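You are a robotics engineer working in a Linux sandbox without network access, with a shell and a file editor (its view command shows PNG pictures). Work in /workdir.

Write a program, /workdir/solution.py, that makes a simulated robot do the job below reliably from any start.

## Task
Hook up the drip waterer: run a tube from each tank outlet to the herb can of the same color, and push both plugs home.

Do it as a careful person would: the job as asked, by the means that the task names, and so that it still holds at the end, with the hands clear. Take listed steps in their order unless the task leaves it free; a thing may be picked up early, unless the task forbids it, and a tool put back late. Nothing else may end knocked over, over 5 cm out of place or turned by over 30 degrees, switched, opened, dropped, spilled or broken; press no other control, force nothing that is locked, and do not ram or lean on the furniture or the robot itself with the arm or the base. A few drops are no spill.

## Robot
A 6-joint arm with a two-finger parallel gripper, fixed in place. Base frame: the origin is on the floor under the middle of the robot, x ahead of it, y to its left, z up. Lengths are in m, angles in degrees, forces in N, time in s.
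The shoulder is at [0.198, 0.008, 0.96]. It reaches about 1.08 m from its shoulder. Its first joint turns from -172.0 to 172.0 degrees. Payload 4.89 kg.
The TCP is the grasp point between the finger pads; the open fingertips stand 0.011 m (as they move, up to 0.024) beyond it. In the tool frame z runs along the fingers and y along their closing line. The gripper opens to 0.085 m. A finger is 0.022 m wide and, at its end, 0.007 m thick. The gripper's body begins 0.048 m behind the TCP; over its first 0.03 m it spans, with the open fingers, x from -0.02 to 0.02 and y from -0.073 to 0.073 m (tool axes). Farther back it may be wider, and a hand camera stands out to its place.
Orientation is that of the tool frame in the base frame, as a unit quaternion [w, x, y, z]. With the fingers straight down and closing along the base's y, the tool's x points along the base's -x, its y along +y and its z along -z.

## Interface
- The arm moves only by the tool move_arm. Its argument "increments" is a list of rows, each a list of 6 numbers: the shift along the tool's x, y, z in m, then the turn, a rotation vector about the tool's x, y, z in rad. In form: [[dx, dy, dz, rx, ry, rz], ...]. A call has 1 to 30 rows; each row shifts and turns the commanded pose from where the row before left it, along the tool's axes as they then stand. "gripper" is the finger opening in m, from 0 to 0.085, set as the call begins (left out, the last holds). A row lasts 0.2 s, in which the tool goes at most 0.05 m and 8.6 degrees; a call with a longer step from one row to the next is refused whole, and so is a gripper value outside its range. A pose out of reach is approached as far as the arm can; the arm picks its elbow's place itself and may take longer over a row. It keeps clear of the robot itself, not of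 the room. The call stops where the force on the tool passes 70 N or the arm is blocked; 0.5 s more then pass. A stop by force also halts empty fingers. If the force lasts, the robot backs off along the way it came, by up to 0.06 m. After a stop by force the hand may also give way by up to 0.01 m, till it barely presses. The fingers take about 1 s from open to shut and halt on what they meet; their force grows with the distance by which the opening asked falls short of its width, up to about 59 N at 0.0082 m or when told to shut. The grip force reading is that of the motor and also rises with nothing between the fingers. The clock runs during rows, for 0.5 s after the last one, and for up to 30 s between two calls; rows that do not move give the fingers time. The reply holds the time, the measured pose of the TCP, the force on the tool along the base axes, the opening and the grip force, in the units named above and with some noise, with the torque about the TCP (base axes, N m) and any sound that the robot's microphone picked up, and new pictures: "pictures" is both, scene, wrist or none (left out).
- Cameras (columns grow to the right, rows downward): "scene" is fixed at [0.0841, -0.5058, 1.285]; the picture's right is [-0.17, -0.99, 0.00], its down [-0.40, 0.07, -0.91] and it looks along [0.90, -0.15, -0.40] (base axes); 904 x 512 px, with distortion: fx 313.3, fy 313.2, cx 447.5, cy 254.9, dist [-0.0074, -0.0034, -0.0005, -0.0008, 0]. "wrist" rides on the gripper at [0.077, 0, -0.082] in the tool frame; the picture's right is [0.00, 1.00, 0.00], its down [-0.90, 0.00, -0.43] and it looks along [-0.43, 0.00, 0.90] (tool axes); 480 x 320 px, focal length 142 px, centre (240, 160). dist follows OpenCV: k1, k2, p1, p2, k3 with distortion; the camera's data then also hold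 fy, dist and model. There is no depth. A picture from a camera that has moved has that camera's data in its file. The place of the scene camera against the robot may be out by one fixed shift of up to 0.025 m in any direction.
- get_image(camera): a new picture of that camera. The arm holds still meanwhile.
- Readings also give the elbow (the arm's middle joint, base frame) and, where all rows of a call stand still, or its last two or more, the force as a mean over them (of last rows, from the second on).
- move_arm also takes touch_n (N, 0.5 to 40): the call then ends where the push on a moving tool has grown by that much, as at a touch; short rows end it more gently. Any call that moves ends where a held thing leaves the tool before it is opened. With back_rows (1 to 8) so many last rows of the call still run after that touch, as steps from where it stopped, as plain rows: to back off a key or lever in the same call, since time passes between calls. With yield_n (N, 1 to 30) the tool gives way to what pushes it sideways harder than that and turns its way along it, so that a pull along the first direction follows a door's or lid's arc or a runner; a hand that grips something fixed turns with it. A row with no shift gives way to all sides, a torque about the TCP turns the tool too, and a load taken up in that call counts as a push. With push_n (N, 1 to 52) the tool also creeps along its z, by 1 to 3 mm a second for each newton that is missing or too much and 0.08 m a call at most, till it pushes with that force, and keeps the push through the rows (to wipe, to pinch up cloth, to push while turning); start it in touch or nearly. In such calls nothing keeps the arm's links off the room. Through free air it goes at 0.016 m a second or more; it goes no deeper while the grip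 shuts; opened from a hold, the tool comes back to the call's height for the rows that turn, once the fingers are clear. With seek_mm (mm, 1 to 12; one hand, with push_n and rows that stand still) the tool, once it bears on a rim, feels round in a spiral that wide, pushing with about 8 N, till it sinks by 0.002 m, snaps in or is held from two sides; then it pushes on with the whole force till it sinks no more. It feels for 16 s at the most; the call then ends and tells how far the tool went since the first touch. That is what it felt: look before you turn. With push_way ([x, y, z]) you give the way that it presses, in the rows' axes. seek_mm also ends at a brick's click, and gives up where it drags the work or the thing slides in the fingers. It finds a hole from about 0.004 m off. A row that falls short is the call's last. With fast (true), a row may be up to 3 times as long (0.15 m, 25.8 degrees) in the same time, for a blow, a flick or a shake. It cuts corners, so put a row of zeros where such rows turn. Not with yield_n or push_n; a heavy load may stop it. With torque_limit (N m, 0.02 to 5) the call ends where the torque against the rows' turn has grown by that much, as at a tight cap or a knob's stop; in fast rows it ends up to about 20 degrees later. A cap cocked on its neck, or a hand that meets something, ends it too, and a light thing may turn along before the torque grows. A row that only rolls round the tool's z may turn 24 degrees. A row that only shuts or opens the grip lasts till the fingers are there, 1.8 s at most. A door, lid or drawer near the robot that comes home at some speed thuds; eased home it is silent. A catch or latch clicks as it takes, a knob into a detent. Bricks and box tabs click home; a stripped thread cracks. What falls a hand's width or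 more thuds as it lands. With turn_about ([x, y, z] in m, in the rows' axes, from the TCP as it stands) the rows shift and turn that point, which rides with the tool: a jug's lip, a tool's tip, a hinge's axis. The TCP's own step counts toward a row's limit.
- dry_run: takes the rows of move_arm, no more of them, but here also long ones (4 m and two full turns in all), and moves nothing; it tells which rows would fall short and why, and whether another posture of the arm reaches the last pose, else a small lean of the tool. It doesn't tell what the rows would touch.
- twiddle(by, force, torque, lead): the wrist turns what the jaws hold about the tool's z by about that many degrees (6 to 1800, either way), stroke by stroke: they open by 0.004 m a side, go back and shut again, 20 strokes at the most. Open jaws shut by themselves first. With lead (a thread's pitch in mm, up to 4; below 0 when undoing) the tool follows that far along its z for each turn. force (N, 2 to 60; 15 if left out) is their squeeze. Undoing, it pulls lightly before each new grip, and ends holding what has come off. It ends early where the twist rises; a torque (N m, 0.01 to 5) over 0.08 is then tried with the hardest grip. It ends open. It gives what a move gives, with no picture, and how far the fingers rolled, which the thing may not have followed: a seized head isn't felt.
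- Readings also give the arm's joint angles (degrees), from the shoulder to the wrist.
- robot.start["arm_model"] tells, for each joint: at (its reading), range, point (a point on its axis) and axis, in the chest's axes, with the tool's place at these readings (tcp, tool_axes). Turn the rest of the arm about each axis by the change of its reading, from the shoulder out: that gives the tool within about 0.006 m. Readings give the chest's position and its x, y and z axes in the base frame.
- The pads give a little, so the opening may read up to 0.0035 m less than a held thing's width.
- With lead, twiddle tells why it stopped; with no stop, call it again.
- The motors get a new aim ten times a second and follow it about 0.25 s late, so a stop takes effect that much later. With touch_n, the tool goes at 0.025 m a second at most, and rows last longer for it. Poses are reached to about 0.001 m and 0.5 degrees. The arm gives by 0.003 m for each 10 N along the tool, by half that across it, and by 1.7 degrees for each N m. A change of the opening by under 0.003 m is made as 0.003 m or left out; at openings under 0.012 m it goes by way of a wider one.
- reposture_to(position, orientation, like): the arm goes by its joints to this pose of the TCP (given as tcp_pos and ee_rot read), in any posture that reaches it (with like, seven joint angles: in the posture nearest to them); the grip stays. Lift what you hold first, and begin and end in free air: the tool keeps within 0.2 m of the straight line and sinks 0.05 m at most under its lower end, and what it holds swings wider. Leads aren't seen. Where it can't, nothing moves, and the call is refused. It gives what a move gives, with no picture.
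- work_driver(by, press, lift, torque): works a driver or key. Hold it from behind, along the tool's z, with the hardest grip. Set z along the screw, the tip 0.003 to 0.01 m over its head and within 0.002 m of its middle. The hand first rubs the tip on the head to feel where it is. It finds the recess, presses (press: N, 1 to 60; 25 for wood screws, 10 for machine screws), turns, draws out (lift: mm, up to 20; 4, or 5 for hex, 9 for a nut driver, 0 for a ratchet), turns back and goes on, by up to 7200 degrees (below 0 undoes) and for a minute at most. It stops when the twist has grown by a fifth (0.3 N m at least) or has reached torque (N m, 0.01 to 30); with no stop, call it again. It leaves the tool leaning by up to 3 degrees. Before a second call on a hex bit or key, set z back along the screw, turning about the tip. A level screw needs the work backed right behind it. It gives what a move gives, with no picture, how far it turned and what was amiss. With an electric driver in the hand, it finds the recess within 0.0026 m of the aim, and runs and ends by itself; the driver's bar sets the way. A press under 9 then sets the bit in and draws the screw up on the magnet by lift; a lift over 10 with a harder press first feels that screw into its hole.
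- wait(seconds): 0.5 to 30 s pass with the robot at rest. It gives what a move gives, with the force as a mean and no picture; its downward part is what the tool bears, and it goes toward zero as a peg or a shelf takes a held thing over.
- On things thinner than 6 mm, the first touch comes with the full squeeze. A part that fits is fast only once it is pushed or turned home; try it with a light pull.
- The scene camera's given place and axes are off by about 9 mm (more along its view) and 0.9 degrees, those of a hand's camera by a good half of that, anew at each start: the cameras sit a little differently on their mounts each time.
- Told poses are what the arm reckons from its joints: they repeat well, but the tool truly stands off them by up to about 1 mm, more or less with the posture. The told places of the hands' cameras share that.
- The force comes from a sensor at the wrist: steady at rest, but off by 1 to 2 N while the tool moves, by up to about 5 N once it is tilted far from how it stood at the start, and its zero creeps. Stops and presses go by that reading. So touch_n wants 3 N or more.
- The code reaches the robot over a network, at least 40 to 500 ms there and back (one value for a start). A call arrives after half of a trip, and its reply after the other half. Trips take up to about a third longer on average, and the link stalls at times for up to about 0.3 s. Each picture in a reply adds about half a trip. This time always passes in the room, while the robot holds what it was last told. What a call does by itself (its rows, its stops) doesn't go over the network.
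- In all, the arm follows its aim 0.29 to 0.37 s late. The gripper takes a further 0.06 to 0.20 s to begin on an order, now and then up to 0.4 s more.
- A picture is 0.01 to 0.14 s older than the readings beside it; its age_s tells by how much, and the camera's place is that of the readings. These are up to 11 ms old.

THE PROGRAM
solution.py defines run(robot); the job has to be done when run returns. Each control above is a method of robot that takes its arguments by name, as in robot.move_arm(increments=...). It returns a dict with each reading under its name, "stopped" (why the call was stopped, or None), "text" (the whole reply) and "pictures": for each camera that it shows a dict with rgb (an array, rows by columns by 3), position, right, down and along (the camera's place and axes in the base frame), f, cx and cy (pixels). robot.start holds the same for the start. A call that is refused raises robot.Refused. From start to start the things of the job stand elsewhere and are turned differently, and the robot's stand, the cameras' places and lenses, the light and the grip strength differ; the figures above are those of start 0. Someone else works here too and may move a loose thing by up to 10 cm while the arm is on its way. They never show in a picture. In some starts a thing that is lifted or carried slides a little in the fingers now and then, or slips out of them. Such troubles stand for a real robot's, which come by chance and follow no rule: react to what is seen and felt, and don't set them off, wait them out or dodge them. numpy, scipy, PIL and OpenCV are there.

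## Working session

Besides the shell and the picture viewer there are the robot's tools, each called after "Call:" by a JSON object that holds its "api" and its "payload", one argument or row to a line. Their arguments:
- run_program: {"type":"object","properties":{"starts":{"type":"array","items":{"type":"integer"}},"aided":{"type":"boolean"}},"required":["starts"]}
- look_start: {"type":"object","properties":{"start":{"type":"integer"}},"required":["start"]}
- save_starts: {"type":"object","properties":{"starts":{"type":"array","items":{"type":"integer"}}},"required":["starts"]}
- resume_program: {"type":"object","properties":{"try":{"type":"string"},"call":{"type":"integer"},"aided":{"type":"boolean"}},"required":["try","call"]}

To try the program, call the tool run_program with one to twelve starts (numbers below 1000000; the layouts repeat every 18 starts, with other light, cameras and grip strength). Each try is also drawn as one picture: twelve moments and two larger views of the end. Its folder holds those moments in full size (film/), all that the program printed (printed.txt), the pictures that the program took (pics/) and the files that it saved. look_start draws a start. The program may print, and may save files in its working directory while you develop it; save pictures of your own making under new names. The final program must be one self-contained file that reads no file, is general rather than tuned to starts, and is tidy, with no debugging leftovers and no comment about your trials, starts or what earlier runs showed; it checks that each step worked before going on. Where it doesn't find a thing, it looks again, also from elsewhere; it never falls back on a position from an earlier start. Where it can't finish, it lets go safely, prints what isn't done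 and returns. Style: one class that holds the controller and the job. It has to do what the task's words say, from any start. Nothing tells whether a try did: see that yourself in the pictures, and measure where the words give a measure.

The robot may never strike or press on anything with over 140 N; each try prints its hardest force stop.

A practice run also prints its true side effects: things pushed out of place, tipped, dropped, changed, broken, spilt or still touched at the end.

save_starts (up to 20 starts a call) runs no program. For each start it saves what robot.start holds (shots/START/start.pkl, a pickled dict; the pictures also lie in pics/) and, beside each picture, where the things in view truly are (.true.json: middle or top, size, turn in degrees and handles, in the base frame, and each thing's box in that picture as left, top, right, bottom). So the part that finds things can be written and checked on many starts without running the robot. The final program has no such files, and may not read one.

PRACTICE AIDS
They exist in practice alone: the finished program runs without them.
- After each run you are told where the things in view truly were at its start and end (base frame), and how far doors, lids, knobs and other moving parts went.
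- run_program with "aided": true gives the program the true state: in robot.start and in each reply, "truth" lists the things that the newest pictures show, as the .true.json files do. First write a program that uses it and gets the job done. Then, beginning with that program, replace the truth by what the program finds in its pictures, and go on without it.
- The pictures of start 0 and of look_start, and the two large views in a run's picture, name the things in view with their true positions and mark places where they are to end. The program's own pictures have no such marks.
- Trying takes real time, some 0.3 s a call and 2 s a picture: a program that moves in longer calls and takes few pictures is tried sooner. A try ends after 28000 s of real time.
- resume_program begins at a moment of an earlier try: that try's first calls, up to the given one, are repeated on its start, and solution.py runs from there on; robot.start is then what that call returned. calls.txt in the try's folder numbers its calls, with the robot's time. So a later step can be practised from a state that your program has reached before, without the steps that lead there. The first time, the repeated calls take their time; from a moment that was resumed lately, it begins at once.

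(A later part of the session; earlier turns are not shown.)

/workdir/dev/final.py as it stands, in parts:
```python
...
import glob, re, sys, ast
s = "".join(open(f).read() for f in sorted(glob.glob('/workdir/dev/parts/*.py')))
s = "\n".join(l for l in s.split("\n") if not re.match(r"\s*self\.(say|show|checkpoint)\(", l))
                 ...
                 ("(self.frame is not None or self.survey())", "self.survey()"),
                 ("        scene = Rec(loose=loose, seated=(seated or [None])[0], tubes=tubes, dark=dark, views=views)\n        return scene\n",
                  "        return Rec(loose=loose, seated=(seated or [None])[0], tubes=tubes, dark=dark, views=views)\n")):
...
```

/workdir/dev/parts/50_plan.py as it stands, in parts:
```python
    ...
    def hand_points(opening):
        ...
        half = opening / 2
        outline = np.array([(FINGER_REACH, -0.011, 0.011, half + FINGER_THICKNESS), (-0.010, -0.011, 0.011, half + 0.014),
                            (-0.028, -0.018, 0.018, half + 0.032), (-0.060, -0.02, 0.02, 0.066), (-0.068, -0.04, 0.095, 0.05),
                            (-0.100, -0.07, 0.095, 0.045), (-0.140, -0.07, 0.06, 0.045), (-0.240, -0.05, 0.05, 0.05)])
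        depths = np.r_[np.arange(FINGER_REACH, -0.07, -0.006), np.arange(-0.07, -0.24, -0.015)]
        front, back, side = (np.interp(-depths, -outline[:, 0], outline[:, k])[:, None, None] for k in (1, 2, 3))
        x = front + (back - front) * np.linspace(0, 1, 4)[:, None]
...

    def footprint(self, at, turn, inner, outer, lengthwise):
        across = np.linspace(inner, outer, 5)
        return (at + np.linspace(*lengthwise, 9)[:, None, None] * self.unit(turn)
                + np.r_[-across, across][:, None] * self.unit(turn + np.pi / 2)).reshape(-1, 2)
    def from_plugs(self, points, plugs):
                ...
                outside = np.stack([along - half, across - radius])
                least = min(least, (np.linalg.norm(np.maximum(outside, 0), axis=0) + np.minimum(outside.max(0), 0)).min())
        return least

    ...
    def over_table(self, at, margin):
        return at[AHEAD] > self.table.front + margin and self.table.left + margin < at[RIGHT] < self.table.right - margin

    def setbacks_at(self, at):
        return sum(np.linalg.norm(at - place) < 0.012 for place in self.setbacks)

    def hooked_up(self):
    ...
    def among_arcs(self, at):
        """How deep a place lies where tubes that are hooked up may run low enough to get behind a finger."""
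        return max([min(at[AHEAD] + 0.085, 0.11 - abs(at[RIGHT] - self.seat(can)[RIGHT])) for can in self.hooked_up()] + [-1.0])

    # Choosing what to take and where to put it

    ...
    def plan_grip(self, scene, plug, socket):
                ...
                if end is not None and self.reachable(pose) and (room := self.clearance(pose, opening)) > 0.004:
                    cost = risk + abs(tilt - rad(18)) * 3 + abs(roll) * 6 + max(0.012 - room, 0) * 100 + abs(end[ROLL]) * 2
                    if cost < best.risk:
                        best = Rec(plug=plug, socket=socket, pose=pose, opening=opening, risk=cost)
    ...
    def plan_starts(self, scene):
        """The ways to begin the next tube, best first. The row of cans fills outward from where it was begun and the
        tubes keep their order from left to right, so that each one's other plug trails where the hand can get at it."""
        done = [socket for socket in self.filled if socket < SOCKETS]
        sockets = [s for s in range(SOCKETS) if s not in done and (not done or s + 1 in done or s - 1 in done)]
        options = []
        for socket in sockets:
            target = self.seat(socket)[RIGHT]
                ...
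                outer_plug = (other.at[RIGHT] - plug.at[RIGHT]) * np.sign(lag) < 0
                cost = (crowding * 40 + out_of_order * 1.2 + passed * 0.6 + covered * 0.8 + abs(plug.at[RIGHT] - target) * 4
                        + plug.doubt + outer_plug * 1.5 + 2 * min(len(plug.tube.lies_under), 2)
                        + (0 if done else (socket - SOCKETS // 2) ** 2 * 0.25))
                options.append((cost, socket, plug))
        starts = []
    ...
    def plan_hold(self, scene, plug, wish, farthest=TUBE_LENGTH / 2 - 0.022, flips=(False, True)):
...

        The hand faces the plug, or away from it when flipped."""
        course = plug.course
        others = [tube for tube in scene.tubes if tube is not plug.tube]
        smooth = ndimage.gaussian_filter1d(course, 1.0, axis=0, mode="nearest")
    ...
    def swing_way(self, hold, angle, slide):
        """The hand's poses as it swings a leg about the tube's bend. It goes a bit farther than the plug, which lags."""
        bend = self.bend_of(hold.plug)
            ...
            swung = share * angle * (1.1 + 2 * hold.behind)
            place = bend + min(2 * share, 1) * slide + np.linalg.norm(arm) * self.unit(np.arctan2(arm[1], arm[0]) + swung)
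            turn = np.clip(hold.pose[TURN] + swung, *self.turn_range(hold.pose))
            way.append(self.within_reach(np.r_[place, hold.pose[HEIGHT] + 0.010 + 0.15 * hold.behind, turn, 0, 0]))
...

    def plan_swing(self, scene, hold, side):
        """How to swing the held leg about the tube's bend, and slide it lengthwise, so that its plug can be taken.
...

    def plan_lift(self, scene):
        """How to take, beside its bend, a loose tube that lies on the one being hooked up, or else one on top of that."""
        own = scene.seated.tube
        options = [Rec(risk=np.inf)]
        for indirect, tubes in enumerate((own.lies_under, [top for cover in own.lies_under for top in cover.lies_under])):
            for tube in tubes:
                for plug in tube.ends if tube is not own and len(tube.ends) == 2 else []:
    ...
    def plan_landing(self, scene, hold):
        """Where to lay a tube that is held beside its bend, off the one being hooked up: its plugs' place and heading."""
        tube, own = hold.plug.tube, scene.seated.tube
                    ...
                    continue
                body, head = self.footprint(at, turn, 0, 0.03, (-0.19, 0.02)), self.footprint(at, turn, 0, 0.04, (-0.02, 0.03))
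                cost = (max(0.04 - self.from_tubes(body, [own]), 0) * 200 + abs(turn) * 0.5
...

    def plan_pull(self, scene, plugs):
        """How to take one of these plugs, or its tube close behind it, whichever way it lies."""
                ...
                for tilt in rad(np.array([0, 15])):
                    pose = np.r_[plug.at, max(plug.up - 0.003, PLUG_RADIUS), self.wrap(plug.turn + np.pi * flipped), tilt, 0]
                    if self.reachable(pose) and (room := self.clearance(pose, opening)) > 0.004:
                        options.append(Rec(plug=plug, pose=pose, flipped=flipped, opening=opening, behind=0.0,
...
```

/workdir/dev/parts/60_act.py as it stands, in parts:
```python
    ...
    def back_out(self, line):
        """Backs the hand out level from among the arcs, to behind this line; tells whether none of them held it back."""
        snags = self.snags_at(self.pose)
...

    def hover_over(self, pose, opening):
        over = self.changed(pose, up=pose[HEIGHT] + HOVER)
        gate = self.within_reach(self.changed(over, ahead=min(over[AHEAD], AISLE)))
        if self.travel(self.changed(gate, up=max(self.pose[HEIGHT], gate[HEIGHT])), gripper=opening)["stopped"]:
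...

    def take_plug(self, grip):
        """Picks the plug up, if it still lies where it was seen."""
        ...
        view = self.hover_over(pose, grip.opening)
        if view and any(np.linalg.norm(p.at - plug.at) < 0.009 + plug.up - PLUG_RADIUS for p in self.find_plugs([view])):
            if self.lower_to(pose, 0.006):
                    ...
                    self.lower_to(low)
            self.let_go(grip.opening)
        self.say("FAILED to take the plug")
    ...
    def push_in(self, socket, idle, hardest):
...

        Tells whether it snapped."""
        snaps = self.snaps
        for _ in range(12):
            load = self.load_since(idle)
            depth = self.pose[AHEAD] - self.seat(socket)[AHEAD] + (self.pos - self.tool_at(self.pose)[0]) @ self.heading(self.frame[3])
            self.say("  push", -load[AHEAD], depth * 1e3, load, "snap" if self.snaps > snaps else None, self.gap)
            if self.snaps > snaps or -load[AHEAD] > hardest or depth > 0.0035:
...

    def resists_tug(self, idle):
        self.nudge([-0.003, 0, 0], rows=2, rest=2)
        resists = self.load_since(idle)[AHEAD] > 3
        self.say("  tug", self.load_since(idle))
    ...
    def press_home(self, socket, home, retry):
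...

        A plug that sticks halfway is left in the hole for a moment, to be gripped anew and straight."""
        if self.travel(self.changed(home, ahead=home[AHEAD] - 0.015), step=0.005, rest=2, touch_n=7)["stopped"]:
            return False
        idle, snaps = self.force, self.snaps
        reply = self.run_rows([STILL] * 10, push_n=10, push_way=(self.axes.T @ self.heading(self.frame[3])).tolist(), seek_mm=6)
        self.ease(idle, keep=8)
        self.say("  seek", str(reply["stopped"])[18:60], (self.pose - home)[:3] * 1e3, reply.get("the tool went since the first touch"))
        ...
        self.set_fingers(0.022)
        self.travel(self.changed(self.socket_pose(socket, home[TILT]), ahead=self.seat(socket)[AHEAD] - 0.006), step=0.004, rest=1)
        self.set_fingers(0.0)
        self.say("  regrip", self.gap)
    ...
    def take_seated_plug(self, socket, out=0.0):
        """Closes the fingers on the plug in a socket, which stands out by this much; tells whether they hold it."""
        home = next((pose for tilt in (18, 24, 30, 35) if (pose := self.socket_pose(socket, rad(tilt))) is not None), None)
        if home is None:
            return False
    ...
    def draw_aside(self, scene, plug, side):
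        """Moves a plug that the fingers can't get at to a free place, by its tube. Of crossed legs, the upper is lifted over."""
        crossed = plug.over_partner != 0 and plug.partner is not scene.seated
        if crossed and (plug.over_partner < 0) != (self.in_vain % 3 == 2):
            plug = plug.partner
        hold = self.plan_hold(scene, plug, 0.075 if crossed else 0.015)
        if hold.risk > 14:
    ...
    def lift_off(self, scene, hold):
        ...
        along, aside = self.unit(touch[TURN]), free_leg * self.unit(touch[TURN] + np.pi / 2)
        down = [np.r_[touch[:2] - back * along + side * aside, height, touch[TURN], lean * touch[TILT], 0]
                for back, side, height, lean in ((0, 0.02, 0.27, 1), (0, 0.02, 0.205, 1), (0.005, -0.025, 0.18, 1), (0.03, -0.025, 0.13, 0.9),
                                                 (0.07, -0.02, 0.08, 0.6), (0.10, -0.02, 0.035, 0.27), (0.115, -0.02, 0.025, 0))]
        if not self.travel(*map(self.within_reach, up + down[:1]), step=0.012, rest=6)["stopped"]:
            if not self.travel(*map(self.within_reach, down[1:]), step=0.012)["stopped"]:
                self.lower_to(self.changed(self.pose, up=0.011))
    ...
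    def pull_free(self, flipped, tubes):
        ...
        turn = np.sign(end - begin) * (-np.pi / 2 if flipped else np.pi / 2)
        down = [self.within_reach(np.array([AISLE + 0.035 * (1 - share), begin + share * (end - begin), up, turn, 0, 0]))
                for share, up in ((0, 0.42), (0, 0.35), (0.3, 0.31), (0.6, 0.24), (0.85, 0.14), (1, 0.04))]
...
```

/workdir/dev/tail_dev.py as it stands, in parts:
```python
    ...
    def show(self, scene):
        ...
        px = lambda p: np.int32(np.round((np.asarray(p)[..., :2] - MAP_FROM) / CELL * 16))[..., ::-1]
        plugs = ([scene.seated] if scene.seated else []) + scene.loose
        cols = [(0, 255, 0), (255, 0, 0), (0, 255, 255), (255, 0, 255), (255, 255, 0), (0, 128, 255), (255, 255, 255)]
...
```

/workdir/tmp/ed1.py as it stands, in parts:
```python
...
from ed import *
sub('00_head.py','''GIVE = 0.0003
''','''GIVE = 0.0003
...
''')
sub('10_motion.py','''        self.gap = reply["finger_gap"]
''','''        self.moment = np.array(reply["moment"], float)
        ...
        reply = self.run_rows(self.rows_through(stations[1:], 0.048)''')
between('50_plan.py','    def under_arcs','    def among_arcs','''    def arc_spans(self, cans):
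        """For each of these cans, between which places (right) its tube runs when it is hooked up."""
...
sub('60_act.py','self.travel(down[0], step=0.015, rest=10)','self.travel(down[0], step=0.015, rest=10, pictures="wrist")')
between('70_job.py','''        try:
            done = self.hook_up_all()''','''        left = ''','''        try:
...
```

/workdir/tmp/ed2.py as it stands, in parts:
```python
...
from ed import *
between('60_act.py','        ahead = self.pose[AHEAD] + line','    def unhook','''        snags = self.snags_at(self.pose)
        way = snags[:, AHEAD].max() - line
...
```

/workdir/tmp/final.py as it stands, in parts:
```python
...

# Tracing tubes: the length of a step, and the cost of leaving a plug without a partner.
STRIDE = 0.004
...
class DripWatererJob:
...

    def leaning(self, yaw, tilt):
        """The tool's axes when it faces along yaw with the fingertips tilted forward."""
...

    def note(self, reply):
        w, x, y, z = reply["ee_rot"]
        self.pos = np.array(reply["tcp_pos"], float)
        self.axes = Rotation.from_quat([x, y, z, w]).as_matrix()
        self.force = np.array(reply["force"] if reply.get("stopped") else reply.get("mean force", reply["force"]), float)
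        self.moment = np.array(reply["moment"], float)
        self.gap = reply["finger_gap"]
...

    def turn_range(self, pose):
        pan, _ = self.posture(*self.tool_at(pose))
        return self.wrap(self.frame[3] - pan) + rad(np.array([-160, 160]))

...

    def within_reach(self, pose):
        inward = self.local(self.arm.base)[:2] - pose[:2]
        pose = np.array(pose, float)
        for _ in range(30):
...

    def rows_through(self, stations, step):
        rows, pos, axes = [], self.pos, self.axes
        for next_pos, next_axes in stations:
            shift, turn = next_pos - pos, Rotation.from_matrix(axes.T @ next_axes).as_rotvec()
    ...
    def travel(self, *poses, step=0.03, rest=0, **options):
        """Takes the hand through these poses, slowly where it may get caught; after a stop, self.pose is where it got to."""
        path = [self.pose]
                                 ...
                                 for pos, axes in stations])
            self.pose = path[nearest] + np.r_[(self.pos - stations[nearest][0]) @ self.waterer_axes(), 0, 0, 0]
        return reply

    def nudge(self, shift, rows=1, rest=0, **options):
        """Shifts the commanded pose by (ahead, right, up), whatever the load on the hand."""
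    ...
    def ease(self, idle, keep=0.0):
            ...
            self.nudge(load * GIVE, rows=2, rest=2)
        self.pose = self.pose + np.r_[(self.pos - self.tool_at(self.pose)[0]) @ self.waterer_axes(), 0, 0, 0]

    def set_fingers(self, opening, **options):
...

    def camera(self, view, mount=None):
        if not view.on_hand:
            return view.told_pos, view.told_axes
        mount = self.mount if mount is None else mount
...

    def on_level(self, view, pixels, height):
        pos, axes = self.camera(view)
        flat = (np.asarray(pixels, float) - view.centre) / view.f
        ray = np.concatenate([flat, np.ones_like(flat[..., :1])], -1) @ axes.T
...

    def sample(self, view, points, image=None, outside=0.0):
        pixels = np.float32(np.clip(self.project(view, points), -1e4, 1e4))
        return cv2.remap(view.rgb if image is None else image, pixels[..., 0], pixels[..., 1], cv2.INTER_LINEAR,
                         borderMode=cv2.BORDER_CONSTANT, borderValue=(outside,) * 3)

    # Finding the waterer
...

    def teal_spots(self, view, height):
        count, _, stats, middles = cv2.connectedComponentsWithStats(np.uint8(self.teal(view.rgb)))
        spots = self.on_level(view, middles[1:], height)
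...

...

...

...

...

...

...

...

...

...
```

```bash
cd /workdir && cp -r dev/parts keep/parts_v7a && cat > tmp/wrap.py <<'EOF'
import sys; sys.path.insert(0,'/workdir/dev')
from ed import *
f='10_motion.py'
sub(f,'''        self.force = np.array(reply["force"] if reply.get("stopped") else reply.get("mean force", reply["force"]), float)
''','''        steady = "mean force" in reply and not reply.get("stopped")
        self.force = np.array(reply["mean force" if steady else "force"], float)
''')
sub(f,'''    def note(self, reply):
''','''    def note(self, reply):
        """Keeps the readings of a reply, and counts the plugs that were heard to snap in or to pop out."""
''')
sub(f,'"""Takes the hand through these poses, slowly where it may get caught; after a stop, self.pose is where it got to."""',
      '"""Takes the hand through these poses, gently where it may get caught. self.pose tells where it got to."""')
sub(f,'''    def turn_range(self, pose):
''','''    def turn_range(self, pose):
        """Between which headings the wrist can turn the hand at this place."""
''')
sub(f,'''    def within_reach(self, pose):
''','''    def within_reach(self, pose):
        """The pose, drawn toward the arm's base as far as it takes to reach it."""
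''')
sub(f,'''    def rows_through(self, stations, step):
''','''    def rows_through(self, stations, step):
        """The increments that take the tool through these stations, each a place and its axes."""
''')
f='20_camera.py'
sub(f,'''    def camera(self, view, mount=None):
''','''    def camera(self, view, mount=None):
        """The camera's place and axes; those of the hand's camera are corrected for how it sits on its mount."""
''')
sub(f,'''    def on_level(self, view, pixels, height):
''','''    def on_level(self, view, pixels, height):
        """The points at this height that these pixels show."""
''')
sub(f,'''    def sample(self, view, points, image=None, outside=0.0):
''','''    def sample(self, view, points, image=None):
        """What the picture, or an image made from it, shows at a grid of points."""
''')
sub(f,'''        return cv2.remap(view.rgb if image is None else image, pixels[..., 0], pixels[..., 1], cv2.INTER_LINEAR,
                         borderMode=cv2.BORDER_CONSTANT, borderValue=(outside,) * 3)
''','''        return cv2.remap(view.rgb if image is None else image, pixels[..., 0], pixels[..., 1], cv2.INTER_LINEAR)
''')
f='30_survey.py'
sub(f,'''    def teal_spots(self, view, height):
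''','''    def teal_spots(self, view, height):
        """Where teal things of about a plug's size are, if they lie at this height."""
''')
sub(f,'count, _, stats, middles = cv2','_, _, stats, middles = cv2')
sub(f,'''    def plug_level(self, views, middle):
''','''    def plug_level(self, views, middle):
        """The height at which two views agree best on the teal spots, and how well they do."""
''')
sub(f,'''    def ring_candidates(self, view, middle, yaw, height):
''','''    def ring_candidates(self, view, middle, yaw, height):
        """Places at this height where a painted ring seems to stand, and how clear each is."""
''')
sub(f,'''        grid = middle * [1, 1, 0] + height * UP + depth[..., None] * self.heading(yaw) + side[..., None] * self.heading(yaw + np.pi / 2)
''','''        grid = (middle * [1, 1, 0] + height * UP + depth[..., None] * self.heading(yaw)
                + side[..., None] * self.heading(yaw + np.pi / 2))

        def circle(radius, count, left):
            return np.stack([self.sample(view, grid + radius * (np.cos(a) * left + np.sin(a) * UP))
                             for a in np.arange(count) * 2 * np.pi / count])

''')
sub(f,'''            def circle(radius, count):
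                return np.stack([self.sample(view, grid + radius * (np.cos(a) * left + np.sin(a) * UP))
                                 for a in np.arange(count) * 2 * np.pi / count])
            paint = circle(0.011, 10)
            face = np.concatenate([circle(0.0175, 10), circle(0.0045, 4)])
''','''            paint = circle(0.011, 10, left)
            face = np.concatenate([circle(0.0175, 10, left), circle(0.0045, 4, left)])
''')
sub(f,'''    def fit_row(self, points, weights, yaw):
''','''    def fit_row(self, points, weights, yaw):
        """The evenly spaced row that fits these points best: its middle, the heading that faces it, and its hits."""
''')
sub(f,'''    def find_ring(self, view, guess, reach):
''','''    def find_ring(self, view, guess, reach):
        """Finds a socket's painted ring within this reach of where it should be; gives its pixel and its colours."""
''')
sub(f,'''        ring = np.clip((RING_OUTER - radius) / 0.0015 + 0.5, 0, 1) * np.clip((radius - RING_INNER) / 0.0015 + 0.5, 0, 1)
''','''        ring = np.clip(np.minimum(RING_OUTER - radius, radius - RING_INNER) / 0.0015 + 0.5, 0, 1)
''')
sub(f,'''        def slide(image, kernel):
            return cv2.filter2D(image, -1, np.float32(kernel))[half:-half, half:-half]
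''','''
        def slide(image, kernel):
            return cv2.filter2D(image, -1, np.float32(kernel))[half:-half, half:-half]

        def vertex(a, b, c):
            return 0.5 * (a - c) / (a - 2 * b + c)

''')
sub(f,'''            return None
        def vertex(a, b, c):
            return 0.5 * (a - c) / (a - 2 * b + c)
''','''            return None
''')
sub(f,'''        return Rec(place=place, pixel=self.project(view, place), score=float(score[i, j]),
                   paint=np.median(cut[(radius > 0.009) & (radius < 0.013)], 0), face=np.median(cut[(radius > 0.016) & (window > 0)], 0))
''','''        return Rec(pixel=self.project(view, place), score=float(score[i, j]),
                   paint=np.median(cut[(radius > 0.009) & (radius < 0.013)], 0),
                   face=np.median(cut[(radius > 0.016) & (window > 0)], 0))
''')
sub(f,'''"""Fits the hand camera's mount and the waterer's place to the rings in these views; gives the misfit in pixels."""''',
      '''"""Fits the hand camera's mount and the waterer's place to the rings in view; gives the misfit in pixels."""''')
sub(f,'''            return np.concatenate([(self.project(view, places[list(rings)], x[:6]) - [r.pixel for r in rings.values()]).ravel()
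                                   for view, rings in zip(views, seen) if rings])
''','''            return np.concatenate([self.project(view, places[list(rings)], x[:6]) - [r.pixel for r in rings.values()]
                                   for view, rings in zip(views, seen) if rings]).ravel()
''')
sub(f,'''        paint = np.array([np.median([np.log((ring.paint + 10) / (ring.face + 10)) for ring in rings], 0) for rings in sightings])
''','''        paint = np.array([np.median([np.log((ring.paint + 10) / (ring.face + 10)) for ring in rings], 0)
                          for rings in sightings])
''')
sub(f,'"""Where plugs seem to lie: first by the pictures at the start, then by looking round from where the hand stood."""',
      '"""Where plugs seem to lie: first by the pictures that came with the start, then by looking round."""')
sub(f,'''        for ahead, right, up, turn, tilt in [(-0.10, 0.0, 0.154, 0, 30), (-0.07, -0.14, 0.124, -25, 20),
                                             (-0.03, -0.13, 0.204, 15, 0), (-0.01, -0.10, 0.194, -10, 35),
                                             (-0.01, 0.10, 0.194, 10, 35), (-0.03, 0.13, 0.204, -15, 0),
                                             (-0.07, 0.14, 0.124, 25, 20), (-0.07, -0.07, 0.085, 0, 8),
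                                             (-0.07, 0.07, 0.085, 0, 8)]:
            views.append(self.look_from(self.spot(ahead, right + aside / 3, up), self.leaning(facing + rad(turn), rad(tilt))))
''','''        for ahead, right, height, turn, tilt in RING_STOPS:
            axes = self.leaning(facing + rad(turn), rad(tilt))
            views.append(self.look_from(self.spot(ahead, right + aside / 3, height), axes))
''')
sub(f,'''        return all(self.adjust(views, reach) < most for reach, most in ((0.012, 3), (0.006, 1), (0.003, 0.5))) and self.match_colours(views)
''','''        fitted = all(self.adjust(views, reach) < most for reach, most in ((0.012, 3), (0.006, 1), (0.003, 0.5)))
        return fitted and self.match_colours(views)
''')
sub('00_head.py','''# Tracing tubes''','''# Where the hand stops for pictures: (ahead, right, up, turn to the left, tilt) for the rings, and without the turn for
# the table. Angles are in degrees here.
RING_STOPS = [(-0.10, 0.0, 0.154, 0, 30), (-0.07, -0.14, 0.124, -25, 20), (-0.03, -0.13, 0.204, 15, 0),
              (-0.01, -0.10, 0.194, -10, 35), (-0.01, 0.10, 0.194, 10, 35), (-0.03, 0.13, 0.204, -15, 0),
              (-0.07, 0.14, 0.124, 25, 20), (-0.07, -0.07, 0.085, 0, 8), (-0.07, 0.07, 0.085, 0, 8)]
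TABLE_STOPS = [(-0.14, -0.29, 0.15, 8), (-0.18, -0.145, 0.15, 2), (-0.14, 0, 0.15, 8), (-0.18, 0.145, 0.15, 2),
               (-0.14, 0.29, 0.15, 8)]
CLOSER_STOPS = [(0.0, -0.36, 0.15, 8), (-0.20, -0.35, 0.13, 0), (-0.15, -0.21, 0.11, 14), (-0.15, -0.07, 0.11, 14),
                (-0.15, 0.07, 0.11, 14), (-0.15, 0.21, 0.11, 14), (-0.20, 0.35, 0.13, 0), (0.0, 0.36, 0.15, 8)]

# Tracing tubes''')
f='40_table.py'
between(f,'''        stops = [(-0.14, -0.29''','''        flanks = [[''','')
between(f,'''        more = [(0.0, -0.36''','''        views = []
        for again''','')
sub(f,'self.sweep(more) if again % 2 else self.sweep(flanks[0] + stops + flanks[1])','self.sweep(CLOSER_STOPS) if again % 2 else self.sweep(left + TABLE_STOPS + right)')
sub(f,'        flanks = [[(0.06, side * 0.335, 0.17, 0)] * (side in self.flanks) for side in (-1, 1)]','        left, right = ([(0.06, side * 0.335, 0.17, 0)] if side in self.flanks else [] for side in (-1, 1))')
sub(f,'"""Adds to a view how teal each pixel is, how much it looks like a thin dark line, and where that can be told."""',
      '"""Adds to a view how teal each pixel is, how much it is like a thin dark line, and where that can be told."""')
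sub(f,'''        index = (places.reshape(-1, layer.ndim) - np.r_[MAP_FROM, LEVELS[0]][:layer.ndim]) / [CELL, CELL, LEVEL_STEP][:layer.ndim]
''','''        corner, cell = np.r_[MAP_FROM, LEVELS[0]][:layer.ndim], [CELL, CELL, LEVEL_STEP][:layer.ndim]
        index = (places.reshape(-1, layer.ndim) - corner) / cell
''')
sub(f,'''        return cv2.warpPerspective(image, self.map_to_picture(view, up), size, flags=cv2.INTER_LINEAR | cv2.WARP_INVERSE_MAP)
''','''        return cv2.warpPerspective(image, self.map_to_picture(view, up), size,
                                   flags=cv2.INTER_LINEAR | cv2.WARP_INVERSE_MAP)
''')
sub(f,'''        top = ndimage.grey_closing(self.blend(views, lambda view: view.rgb.min(-1), lambda view: view.open, 0.0), size=27)
''','''        top = self.blend(views, lambda view: view.rgb.min(-1), lambda view: view.open, 0.0)
        top = ndimage.grey_closing(top, size=27)
''')
between(f,'    def find_plugs(self, views):','    def follow(self','''    def plug_fit(self, teal, dark, places, turns):
        """How well a plug fits at each place and heading: a teal body, with a dark tip before and a tube behind it."""
        along, across = self.unit(turns), self.unit(turns + np.pi / 2)

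        def mean(layer, lengthwise, sideways):
            return np.mean([self.read(layer, places[:, None] + u * along + v * across)
                            for u in lengthwise for v in sideways], 0)

        body = mean(teal, (-0.009, -0.003, 0.003, 0.009), (-0.005, 0, 0.005))
        collar, tube = mean(dark, (-0.016, -0.019), (-0.002, 0.002)), mean(dark, (-0.024, -0.029, -0.034, -0.039), (0,))
        tip, past_tip = mean(dark, (0.018,), (0,)), mean(dark, (0.028, 0.033), (0,))
        wider, longer = mean(teal, (-0.006, 0.006), (-0.012, 0.012)), mean(teal, (-0.017, 0.019), (-0.004, 0.004))
        return body + 0.35 * collar + 0.3 * tube + 0.15 * tip - 0.1 * past_tip - 0.15 * wider - 0.3 * longer

    def find_plugs(self, views):
        """The plugs that lie about, on the table or on top of others; each rules out the fits that overlap it."""
        ahead, right = self.map_grid()
        on_table = ((ahead < -0.006) | (np.abs(right) > RAIL_HALF + 0.005)) & (np.abs(right) < WORK_HALF + 0.01)
        seated = (ahead > -0.025) & np.any([np.abs(right - self.seat(socket)[RIGHT]) < 0.015
                                            for socket in self.filled if socket < SOCKETS], 0)
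        turns = rad(np.arange(0, 360, 6))
        along, across = self.unit(turns), self.unit(turns + np.pi / 2)
        centres, fits = [], []
        for up in PLUG_RADIUS + np.array([0] if len(views) == 1 else [0, 0.005, 0.011, 0.018]):
            teal = self.blend(views, lambda view: view.teal, lambda view: view.open, up)
            dark = self.blend(views, lambda view: view.dark, lambda view: view.open, up)
            core = (cv2.blur(teal, (5, 5)) > 0.6) & on_table & ~(seated & (up > 0.015))
            places = np.stack([ahead[core], right[core]], -1)
            centres.append(np.c_[places, np.full(len(places), up)])
            fits.append(self.plug_fit(teal, dark, places, turns) - 10 * (up - PLUG_RADIUS))
        centres, fit = np.concatenate(centres), np.concatenate(fits)
        centres, ups = centres[:, :2], centres[:, 2]
        plugs = []
        while fit.size and fit.max() > 0.85 and len(plugs) < 2 * SOCKETS - len(self.filled):
            i, k = np.unravel_index(np.argmax(fit), fit.shape)
            near = (np.linalg.norm(centres - centres[i], axis=1) < 0.006) & (ups == ups[i])
            share = np.where(near[:, None] & (along @ along[k] > 0.95), np.maximum(fit - fit[i, k] + 0.08, 0), 0)
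            way = share.sum(0) @ along
            plugs.append(Rec(at=share.sum(1) @ centres / share.sum(), turn=np.arctan2(way[1], way[0]), up=ups[i]))
            eye = np.average([self.local(self.camera(view)[0]) for view in views], 0,
                             [self.read(view.sharp, centres[i]) for view in views])
            slant = (ups - ups[i])[:, None] * (centres[i] - eye[:2]) / eye[2]
            for reach in (-0.005, 0, 0.005):
                offset = (centres + slant)[:, None] + reach * along - centres[i]
                fit[np.hypot(np.maximum(np.abs(offset @ along[k]) - 0.006, 0), offset @ across[k]) < 0.0115] = 0
        return plugs

''')
sub(f,'''        bends, climbs = (x.ravel() for x in np.meshgrid(rad(np.array([0, -5, 5, -11, 11, -18, 18, -27, 27])), [0, -0.002, 0.002]))
''','''        bends, climbs = map(np.ravel, np.meshgrid(rad([0, -5, 5, -11, 11, -18, 18, -27, 27]), [0, -0.002, 0.002]))
''')
sub(f,'''            cells = np.round(state[order, :3] / [CELL, CELL, 0.004]) @ [1e9, 1e6, 1e3] + np.round(state[order, 3] / rad(8)) % 360
''','''            cells = (np.round(state[order, :3] / [CELL, CELL, 0.004]) @ [1e9, 1e6, 1e3]
                     + np.round(state[order, 3] / rad(8)) % 360)
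''')
sub(f,'''"""For any two plugs that may share a tube, how unlikely that is and its course; for each plug, its tube's start."""''',
      '''"""For two plugs that may share a tube, how unlikely that is and its course; for each plug, its first bit."""''')
sub(f,'''        weights = np.array([self.read(view.sharp, course[:, :2])[:, None] * self.sample(view, world, view.lit).min(1)[:, None]
                            for view in views]) + 1e-9
''','''        weights = np.array([self.read(view.sharp, course[:, :2]) * self.sample(view, world, view.lit).min(1)
                            for view in views])[..., None] + 1e-9
''')
between(f,'    def read_table(self, views, can):','    def sweep(self','''    def join_plugs(self, views, plugs, routes):
        """Gives each plug its partner, its tube's course, the doubt about that and the odds against other partners."""
        ways = self.pair_up(len(plugs), routes)
        total, pairs = ways[0]
        for i, plug in enumerate(plugs):
            plug.odds = [(other, min([cost - total for cost, way in ways if (min(i, j), max(i, j)) in way] + [25]))
                         for j, other in enumerate(plugs) if j != i]
        for i, j in pairs:
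            doubt = max([np.exp((total - cost) / 6) for cost, way in ways if (i, j) not in way] + [0])
            course = self.measure_heights(views, routes[i, j][1])
            for one, other, way in ((i, j, course), (j, i, course[::-1])):
                plugs[one].partner, plugs[one].course, plugs[one].doubt = plugs[other], way, doubt
                plugs[one].cost = routes[i, j][0]
        return [[plugs[i], plugs[j]] for i, j in pairs] + [[plug] for plug in plugs if plug.partner is None]

    def tube_with(self, ends):
        """The tube with these plugs, as one line from tip to tip. Notes for each plug whether its leg lies on top."""
        axes = [[[*(end.at + u * self.unit(end.turn)), end.up] for u in np.arange(0.02, -0.02, -STRIDE)]
                for end in ends]
        tube = Rec(ends=ends, line=np.concatenate([axes[0], ends[0].course] + [axis[::-1] for axis in axes[1:]]))
        for end, line in zip(ends, (tube.line, tube.line[::-1])):
            end.tube = tube
            end.over_partner = sum(self.crossings(line[:42], line[::-1][:42])) if end.partner else 0.0
        return tube

    def read_table(self, views, can):
        """The loose plugs and their tubes. The plug in the given can's socket, if any, takes part too."""
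        self.weigh(views)
        self.table = self.table or self.measure_table(views)
        loose = self.find_plugs(views)
        seated = None if can is None else Rec(at=self.seat(can)[:2], turn=0.0, up=RAIL_HEIGHT)
        plugs = [seated] + loose if seated else loose
        chart = np.stack([self.blend(views, lambda view: np.minimum(2.5 * (1 - view.dark) ** 2, 2.5 - 2 * view.teal),
                                     lambda view: view.lit, up, unseen=0.7) for up in LEVELS], -1)
        routes, stubs = self.trace_tubes(chart, plugs)
        for (i, j), (cost, course) in routes.items():
            if plugs[i] is seated:
                cost += sum(odds for other, odds in self.strangers if self.same_place(other, plugs[j]))
            else:
                cost += 25 * max(np.linalg.norm(plugs[i].at - plugs[j].at) - 0.05, 0)
            routes[i, j] = cost, course
        for plug, stub in zip(plugs, stubs):
            plug.partner, plug.course, plug.doubt = None, stub, 1.0
        tubes = [self.tube_with(ends) for ends in self.join_plugs(views, plugs, routes)]
        for tube in tubes:
            tube.lies_under = [other for other in tubes if other is not tube
                               for rise in self.crossings(tube.line, other.line) if rise < 0.0015]
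        dark = self.blend(views, lambda view: view.dark, lambda view: view.lit, TUBE_RADIUS + 0.001)
        scene = Rec(loose=loose, seated=seated, tubes=tubes, dark=dark, views=views)
        self.show(scene)
        return scene

''')
sub(f,'''        """By how much one tube lies higher than the other, at each place where they cross."""
        apart = cdist(one.line[:, :2], other.line[:, :2])''','''        """By how much one line lies higher than the other, at each place where they cross."""
        apart = cdist(one[:, :2], other[:, :2])''')
sub(f,'def height(tube, middle, gaps):','def height(line, middle, gaps):')
sub(f,'np.average(tube.line[near, 2]','np.average(line[near, HEIGHT]')
sub(f,'''            self.puzzled = len(scene.loose) < 2 * SOCKETS - len(self.filled) or any(plug.partner is None for plug in scene.loose)
''','''            self.puzzled = sum(plug.partner is not None for plug in scene.loose) < 2 * SOCKETS - len(self.filled)
''')
sub(f,'''        self.flanks = {np.sign(plug.at[RIGHT]) for plug in scene.loose if plug.at[AHEAD] > -0.03 and abs(plug.at[RIGHT]) > RAIL_HALF}
''','''        self.flanks = {np.sign(plug.at[RIGHT]) for plug in scene.loose
                       if plug.at[AHEAD] > -0.03 and abs(plug.at[RIGHT]) > RAIL_HALF}
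''')
sub(f,'''                points = (np.array(ends)[:, None, None] * axis + radius * rim @ [side, np.cross(axis, side)]).reshape(-1, 3)
''','''                points = np.concatenate([end * axis + radius * rim @ [side, np.cross(axis, side)] for end in ends])
''')
sub(f,'''                cv2.fillConvexPoly(outline, cv2.convexHull(np.int32(np.round((flat / cell + [19, 50]) * 16))), paint, shift=4)
''','''                hull = cv2.convexHull(np.int32(np.round((flat / cell + [19, 50]) * 16)))
                cv2.fillConvexPoly(outline, hull, paint, shift=4)
''')
sub('dev/../../tail_dev.py'[4:] if False else '../tail_dev.py','([scene.seated] if scene.seated else []) + scene.loose','([scene.seated] if scene.seated else []) + list(scene.loose)')
EOF
python3 tmp/wrap.py && sed -i 's/seated=(seated or \[None\])\[0\]/seated=seated/g' dev/final.py && dev/build.sh && python3 dev/final.py tmp/final.py && awk 'length>120' tmp/final.py | wc -l
```

```text
35
```

```bash
cd /workdir && cat > tmp/wrap2.py <<'EOF'
import sys; sys.path.insert(0,'/workdir/dev')
from ed import *
f='50_plan.py'
between(f,'        outline = np.array([(FINGER_REACH','        depths = ','''        outline = np.array([(FINGER_REACH, -0.011, 0.011, half + FINGER_THICKNESS),
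                            (-0.010, -0.011, 0.011, half + 0.014), (-0.028, -0.018, 0.018, half + 0.032),
                            (-0.060, -0.02, 0.02, 0.066), (-0.068, -0.04, 0.095, 0.05), (-0.100, -0.07, 0.095, 0.045),
                            (-0.140, -0.07, 0.06, 0.045), (-0.240, -0.05, 0.05, 0.05)])
''')
sub(f,'''    def footprint(self, at, turn, inner, outer, lengthwise):
''','''    def footprint(self, at, turn, inner, outer, lengthwise):
        """Points on the table in two strips that run along this heading, on either side of a place."""
''')
sub(f,'''                least = min(least, (np.linalg.norm(np.maximum(outside, 0), axis=0) + np.minimum(outside.max(0), 0)).min())
''','''                distances = np.linalg.norm(np.maximum(outside, 0), axis=0) + np.minimum(outside.max(0), 0)
                least = min(least, distances.min())
''')
sub(f,'''        return at[AHEAD] > self.table.front + margin and self.table.left + margin < at[RIGHT] < self.table.right - margin
''','''        return min(at[AHEAD] - self.table.front, at[RIGHT] - self.table.left, self.table.right - at[RIGHT]) > margin
''')
sub(f,'''    def setbacks_at(self, at):
''','''    def setbacks_at(self, at):
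        """How often a grip at this place has failed."""
''')
sub(f,'''        return max([min(at[AHEAD] + 0.085, 0.11 - abs(at[RIGHT] - self.seat(can)[RIGHT])) for can in self.hooked_up()] + [-1.0])
''','''        return max([min(at[AHEAD] + 0.085, 0.11 - abs(at[RIGHT] - self.seat(can)[RIGHT]))
                    for can in self.hooked_up()] + [-1.0])
''')
sub(f,'''                    cost = risk + abs(tilt - rad(18)) * 3 + abs(roll) * 6 + max(0.012 - room, 0) * 100 + abs(end[ROLL]) * 2
''','''                    awkward = abs(tilt - rad(18)) * 3 + abs(roll) * 6 + abs(end[ROLL]) * 2
                    cost = risk + awkward + max(0.012 - room, 0) * 100
''')
sub(f,'''        """The ways to begin the next tube, best first. The row of cans fills outward from where it was begun and the
        tubes keep their order from left to right, so that each one's other plug trails where the hand can get at it."""
''','''        """The ways to begin the next tube, best first.

        The row of cans fills outward from where it was begun and the tubes keep their order from left to right, so
        that each one's other plug trails where the hand can get at it.
        """
''')
sub(f,'''                cost = (crowding * 40 + out_of_order * 1.2 + passed * 0.6 + covered * 0.8 + abs(plug.at[RIGHT] - target) * 4
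                        + plug.doubt + outer_plug * 1.5 + 2 * min(len(plug.tube.lies_under), 2)
                        + (0 if done else (socket - SOCKETS // 2) ** 2 * 0.25))
''','''                off_centre = 0 if done else (socket - SOCKETS // 2) ** 2
                cost = (crowding * 40 + out_of_order * 1.2 + passed * 0.6 + covered * 0.8 + outer_plug * 1.5
                        + off_centre * 0.25 + abs(plug.at[RIGHT] - target) * 4 + plug.doubt
                        + 2 * min(len(plug.tube.lies_under), 2))
''')
sub(f,'''        The hand faces the plug, or away from it when flipped."""
''','''        The hand faces the plug, or away from it when flipped.
        """
''')
sub(f,'''"""The hand's poses as it swings a leg about the tube's bend. It goes a bit farther than the plug, which lags."""''',
      '''"""The hand's poses as it swings a leg about the tube's bend: a bit farther than the plug, which lags."""''')
sub(f,'''            place = bend + min(2 * share, 1) * slide + np.linalg.norm(arm) * self.unit(np.arctan2(arm[1], arm[0]) + swung)
''','''            place = bend + min(2 * share, 1) * slide + self.turned(arm, swung)
''')
sub('00_head.py','''    def leaning(self, yaw, tilt):''','''    def turned(self, vector, angle):
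        return np.linalg.norm(vector) * self.unit(np.arctan2(vector[1], vector[0]) + angle)

    def leaning(self, yaw, tilt):''')
between(f,'    def plan_swing(self','    def plan_lift(self','''    def bed_cost(self, at, turn, plugs, tubes):
        """How hard a plug would be to take if it lay here, among these plugs and tubes."""
        pose = np.r_[at, PLUG_RADIUS, turn, rad(18), 0]
        ground = self.footprint(at, turn, 0, 0.025, (-0.03, 0.025))
        crowded = max(0.015 - self.from_plugs(ground, plugs), 0) + max(0.006 - self.from_tubes(ground, tubes), 0)
        cramped = 2 * max(0.025 - self.clearance(pose, 0.03), 0) + np.clip(self.among_arcs(at) + 0.025, 0, 0.05)
        return (crowded * 200 + cramped * 150 + max(-0.18 - at[AHEAD], 0) * 60
                + 20 * (not self.over_table(at, 0.04)) + 20 * (not self.reachable(pose, 0.02)))

    def plan_swing(self, scene, hold, side):
        """How to swing the held leg about the tube's bend, and slide it lengthwise, so that its plug can be taken.

        Of two equal ways, the one toward this side is chosen. The more has been tried in vain, the farther it goes.
        """
        plug, mate = hold.plug, hold.plug.partner
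        bend = self.bend_of(plug)
        way = (plug.at - bend) / np.linalg.norm(plug.at - bend)
        anchored = mate is not None and mate is scene.seated
        plugs = [other for other in scene.loose if other.tube is not plug.tube]
        tubes = [tube for tube in scene.tubes if tube is not plug.tube]
        options = []
        for angle in rad([0, -12, 12, -20, 20, -28, 28, -38, 38, -50, 50, -65, 65, -80, 80, -100, 100]):
            for slide in (0,) if anchored else (0, 0.03, -0.03, -0.06, -0.09):
                at = bend + slide * way + self.turned(plug.at - bend, angle)
                mates = [Rec(at=mate.at + slide * way, turn=mate.turn)] if mate and not anchored else []
                effort = abs(angle) * 1.2 + abs(slide) * 12 - 0.4 * side * np.sign(at[RIGHT] - plug.at[RIGHT])
                too_little = max(min(0.03 + 0.02 * self.in_vain, 0.12) - np.linalg.norm(at - plug.at), 0)
                over_edge = slide < 0 and not self.over_table(bend + slide * way, -0.02)
                cost = self.bed_cost(at, self.wrap(plug.turn + angle), plugs + mates, tubes)
                cost += effort + too_little * 150 + over_edge * 8
                if mate:
                    across = self.turned(mate.at - bend, np.pi / 2) / np.linalg.norm(mate.at - bend)
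                    before, after = (hold.at - bend) @ across, (at - bend - slide * way) @ across
                    cost += 12 * (before * np.sign(after) < -0.005) + max(0.06 - abs(after), 0) * 60
                poses = self.swing_way(hold, angle, slide * way)
                depths = [self.depth_in_arcs(pose) for pose in poses]
                options.append(Rec(cost=cost + (max(depths) - depths[0]) * 100, way=poses))
        return min(options, key=lambda option: option.cost)

''')
sub(f,'''"""How to take, beside its bend, a loose tube that lies on the one being hooked up, or else one on top of that."""''',
      '''"""How to take, beside its bend, a loose tube that lies on the one being hooked up, or one on top of that."""''')
sub(f,'''        for indirect, tubes in enumerate((own.lies_under, [top for cover in own.lies_under for top in cover.lies_under])):
''','''        higher = [top for cover in own.lies_under for top in cover.lies_under]
        for indirect, tubes in enumerate((own.lies_under, higher)):
''')
sub(f,'''"""Where to lay a tube that is held beside its bend, off the one being hooked up: its plugs' place and heading."""''',
      '''"""Where to lay a tube held beside its bend, off the one being hooked up: the pose as its plugs touch down."""''')
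between(f,'                body, head = self.footprint','    def plan_pull','''                body = self.footprint(at, turn, 0, 0.03, (-0.19, 0.02))
                head = self.footprint(at, turn, 0, 0.04, (-0.02, 0.03))
                on_own = max(0.04 - self.from_tubes(body, [own]), 0)
                on_plugs = sum(max(0.08 - np.linalg.norm(other.at - at), 0) for other in plugs)
                on_tubes = sum((self.from_tubes(head, [other]) < 0.004) + 0.7 * (self.from_tubes(body, [other]) < 0.01)
                               for other in tubes)
                in_arcs = (np.clip(self.among_arcs(at) + 0.05, 0, 0.05)
                           + 0.6 * self.depth_in_arcs(np.r_[at - 0.1 * self.unit(turn), 0.02, turn, 0, 0]))
                near_edge = max(self.table.left + 0.07 - bend[RIGHT], bend[RIGHT] + 0.02 - self.table.right, 0)
                cost = (on_own * 200 + on_plugs * 50 + on_tubes + in_arcs * 100 + near_edge * 15 + abs(turn) * 0.5
                        + abs(at[RIGHT] - scene.seated.at[RIGHT] - side * 0.2) * 4)
                for tilt in rad([-45, -25]):
                    touch = np.r_[at + (0.115 - hold.behind) * self.unit(turn), 0.26, turn, tilt, 0]
                    if cost + tilt * 3 < best.cost and all(map(self.reachable, (touch, np.r_[at, 0, turn, 0, 0]))):
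                        best = Rec(cost=cost + tilt * 3, touch=touch)
        return best

''')
sub(f,'''                    pose = np.r_[plug.at, max(plug.up - 0.003, PLUG_RADIUS), self.wrap(plug.turn + np.pi * flipped), tilt, 0]
''','''                    turn = self.wrap(plug.turn + np.pi * flipped)
                    pose = np.r_[plug.at, max(plug.up - 0.003, PLUG_RADIUS), turn, tilt, 0]
''')
f='60_act.py'
sub(f,'''"""Backs the hand out level from among the arcs, to behind this line; tells whether none of them held it back."""''',
      '''"""Backs the hand out level from among the arcs, to behind this line; tells whether none held it back."""''')
sub(f,'''    def hover_over(self, pose, opening):
''','''    def hover_over(self, pose, opening):
        """Comes in from the aisle to a little over this pose; gives the view from there, or None if it is stopped."""
''')
between(f,'''        if view and any(np.linalg.norm(p.at''','''            self.let_go(grip.opening)''','''        seen = self.find_plugs([view]) if view else []
        if any(np.linalg.norm(other.at - plug.at) < 0.009 + plug.up - PLUG_RADIUS for other in seen):
            if self.lower_to(pose, 0.006):
                self.set_fingers(0.0)
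                self.say(" gap", self.gap, self.force)
                if self.holds_plug() and self.raise_plug():
                    return True
''')
sub(f,'''    def take_plug(self, grip):''','''    def raise_plug(self):
        """Lifts the plug in the fingers off the table and out from the arcs; if it is held back, sets it down again."""
        low = self.pose
        reply = self.travel(self.changed(low, up=RAIL_HEIGHT + 0.004), step=0.006, touch_n=9, rest=1)
        if self.holds_plug() and not reply["stopped"] and (not self.depth_in_arcs(self.pose) or self.back_out(-0.11)):
            return True
        self.travel(self.changed(low, up=self.pose[HEIGHT]))
        self.lower_to(low)
        return False

    def take_plug(self, grip):''')
sub(f,'''            depth = self.pose[AHEAD] - self.seat(socket)[AHEAD] + (self.pos - self.tool_at(self.pose)[0]) @ self.heading(self.frame[3])
''','''            depth = self.true_pose()[AHEAD] - self.seat(socket)[AHEAD]
''')
sub('10_motion.py','''        self.pose = self.pose + np.r_[(self.pos - self.tool_at(self.pose)[0]) @ self.waterer_axes(), 0, 0, 0]
''','''        self.pose = self.true_pose()
''')
sub('10_motion.py','''            self.pose = path[nearest] + np.r_[(self.pos - stations[nearest][0]) @ self.waterer_axes(), 0, 0, 0]
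''','''            self.pose = path[nearest]
            self.pose = self.true_pose()
''')
sub('10_motion.py','''    def nudge(self''','''    def true_pose(self):
        """The commanded pose, shifted to where the hand is measured to be."""
        return self.pose + np.r_[(self.pos - self.tool_at(self.pose)[0]) @ self.waterer_axes(), 0, 0, 0]

    def nudge(self''')
sub(f,'''        Tells whether it snapped."""
''','''        Tells whether it snapped.
        """
''')
sub(f,'''        A plug that sticks halfway is left in the hole for a moment, to be gripped anew and straight."""
''','''        A plug that sticks halfway is left in the hole for a moment, to be gripped anew and straight.
        """
''')
sub(f,'''    def resists_tug(self, idle):
''','''    def resists_tug(self, idle):
        """Whether the plug in the hand sticks in the hole when it is drawn back a little."""
''')
sub(f,'''        reply = self.run_rows([STILL] * 10, push_n=10, push_way=(self.axes.T @ self.heading(self.frame[3])).tolist(), seek_mm=6)
''','''        ahead = self.axes.T @ self.heading(self.frame[3])
        reply = self.run_rows([STILL] * 10, push_n=10, push_way=ahead.tolist(), seek_mm=6)
''')
sub(f,'''        self.travel(self.changed(self.socket_pose(socket, home[TILT]), ahead=self.seat(socket)[AHEAD] - 0.006), step=0.004, rest=1)
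''','''        straight = self.socket_pose(socket, home[TILT])
        self.travel(self.changed(straight, ahead=straight[AHEAD] - 0.006), step=0.004, rest=1)
''')
sub(f,'''        home = next((pose for tilt in (18, 24, 30, 35) if (pose := self.socket_pose(socket, rad(tilt))) is not None), None)
''','''        poses = (self.socket_pose(socket, tilt) for tilt in rad([18, 24, 30, 35]))
        home = next((pose for pose in poses if pose is not None), None)
''')
sub(f,'''        """Moves a plug that the fingers can't get at to a free place, by its tube. Of crossed legs, the upper is lifted over."""
''','''        """Moves a plug that the fingers can't get at to a free place, by its tube.

        Where the tube's two legs cross, the upper one is lifted over the other.
        """
''')
between(f,'''        down = [np.r_[touch[:2] - back''','''        if not self.travel(*map(self.within_reach, up + down''','''        down = [np.r_[touch[:2] - back * along + side * aside, height, touch[TURN], lean * touch[TILT], 0]
                for back, side, height, lean in ((0, 0.02, 0.27, 1), (0, 0.02, 0.205, 1), (0.005, -0.025, 0.18, 1),
                                                 (0.03, -0.025, 0.13, 0.9), (0.07, -0.02, 0.08, 0.6),
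                                                 (0.10, -0.02, 0.035, 0.27), (0.115, -0.02, 0.025, 0))]
''')
between(f,'''        down = [self.within_reach(np.array([AISLE + 0.035''',None,'''        down = [self.within_reach(np.r_[AISLE + 0.035 * (1 - share), begin + share * (end - begin), up, turn, 0, 0])
                for share, up in ((0, 0.42), (0, 0.35), (0.3, 0.31), (0.6, 0.24), (0.85, 0.14), (1, 0.04))]
        if self.gap > 0.002 and not self.travel(down[0], step=0.015, rest=10)["stopped"]:
            if not self.travel(*down[1:], step=0.012)["stopped"]:
                self.lower_to(self.changed(self.pose, up=PLUG_RADIUS + 0.001))
        self.let_go(0.026)

''')
f='70_job.py'
sub(f,'''                self.pull_free(pull.flipped, [tube for tube in scene.tubes if all(tube is not plug.tube for plug in astray)])
''','''                others = [tube for tube in scene.tubes if all(tube is not plug.tube for plug in astray)]
                self.pull_free(pull.flipped, others)
''')
sub(f,'''            view = self.view_after(self.travel(self.changed(pose, ahead=min(self.pose[AHEAD], pose[AHEAD])), pose, rest=2,
                                               gripper=0.085, pictures="wrist"))
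''','''            abreast = self.changed(pose, ahead=min(self.pose[AHEAD], pose[AHEAD]))
            view = self.view_after(self.travel(abreast, pose, rest=2, gripper=0.085, pictures="wrist"))
''')
sub(f,'''            out[socket] = np.mean([-fit.offset / fit.way[AHEAD] for fit in seen if fit.score > best - 0.06]) if best > 0.5 else np.inf
''','''            readings = [-fit.offset / fit.way[AHEAD] for fit in seen if fit.score > best - 0.06]
            out[socket] = np.mean(readings) if best > 0.5 else np.inf
''')
sub(f,'''"""Makes sure that the plugs are home, also the one that was heard to come loose; tells whether nothing was amiss."""''',
      '''"""Makes sure that the plugs are home, also any that was heard to come loose; tells whether all was well."""''')
sub(f,'''    def free_side(self, right):
''','''    def free_side(self, right):
        """The side of this place on which the row of cans is still to be filled."""
''')
import re,glob
for p in glob.glob(P+'*.py'):
    s=open(p).read(); s=re.sub(r'rad\(np\.array\((\[[^\]]*\])\)\)',r'rad(\1)',s); open(p,'w').write(s)
EOF
python3 tmp/wrap2.py && dev/build.sh && python3 dev/final.py tmp/final.py && awk 'length>120' tmp/final.py; wc tmp/final.py
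cat > dev/replay.py <<'EOF'
# replays logged runs against a build; reports the first call that differs
import sys, pickle, importlib.util, numpy as np, os, builtins
spec=importlib.util.spec_from_file_location('sol',sys.argv[1]); sol=importlib.util.module_from_spec(spec); spec.loader.exec_module(sol)
class Differs(BaseException): pass
class R:
    Refused=KeyError
    def __init__(s,log): s.L=log; s.i=0; s.start=log[0][2]; s.worst=0
    def __getattr__(s,name):
        if name=='log': raise AttributeError
        def call(**kw):
            s.i+=1
            if s.i>=len(s.L): raise Differs('beyond the log')
            n,k,r=s.L[s.i]
            if n!=name or set(k)!=set(kw): raise Differs(f'{n} {sorted(k)} vs {name} {sorted(kw)}')
            for a in k:
                if isinstance(k[a],str):
                    if k[a]!=kw[a]: raise Differs(a)
                elif np.shape(k[a])!=np.shape(kw[a]) or (e:=np.abs(np.array(k[a])-kw[a]).max())>4e-4: raise Differs(a)
                else: s.worst=max(s.worst,e)
            return r
        return call
for d in sys.argv[2:]:
    r=R(pickle.load(open(d+'/log.pkl','rb')))
    try: sol.run(r); print(d,'same',r.i,len(r.L)-1,r.worst,flush=True)
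    except Differs as e: print(d,'DIFFERS at',r.i,'of',len(r.L)-1,e,r.worst,flush=True)
EOF
(time timeout 560 python3 dev/replay.py tmp/final.py runs/029_start36 runs/029_start37 > tmp/r1.txt 2>&1) 2>&1 | grep real & timeout 560 python3 dev/replay.py tmp/final.py runs/029_start40 runs/029_start43 > tmp/r2.txt 2>&1; wait; cat tmp/r1.txt tmp/r2.txt
```

```text
 1681 11045 93211 tmp/final.py
real	2m17.521s
All tubes are hooked up.
runs/029_start36 same 510 510 0
All tubes are hooked up.
runs/029_start37 same 523 523 0
runs/029_start40 DIFFERS at 292 of 570 increments 0
All tubes are hooked up.
runs/029_start43 same 506 506 0
```

```bash
cd /workdir && awk -F'[][]' '$2>=280 && $2<=296' runs/029_start40/out.txt | cut -c1-200; timeout 560 python3 dev/replay.py tmp/final.py runs/029_start41 runs/029_start44 runs/029_start46 runs/029_start48 > tmp/r1.txt 2>&1 & timeout 560 python3 dev/replay.py tmp/final.py runs/029_start49 runs/029_start50 runs/029_start52 runs/029_start53 > tmp/r2.txt 2>&1; wait; cat tmp/r1.txt tmp/r2.txt | grep runs
```

```text
[286] look 7 costs [30. 15. 19. 23.] doubt [0. 0. 0. 0.] top [0.033 0.006 0.008 0.007] under [((0.03), (-0.03)), ((0.19), (0.19)), ((-0.03), (0.03)), ((-0.03), (0.03))]
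[286] FINISH 3 [-0.059  0.123] 0.0012 under 1
[286] LIFT [-0.096 -0.065] 0.158 0.5512 to [-0.167 -0.203  0.26  -1.047 -0.785  0.   ] -1.6726
[286] hold [-0.241 -0.018  0.007 -0.808  0.     0.   ] 0.158 0.5512 0.018
[291]  gap 0.0035
runs/029_start41 same 485 485 0
runs/029_start44 same 501 501 0
runs/029_start46 same 543 543 0
runs/029_start48 DIFFERS at 145 of 666 increments 0
runs/029_start49 same 519 519 0
runs/029_start50 same 540 540 0
runs/029_start52 same 561 561 0
runs/029_start53 same 548 548 0
```

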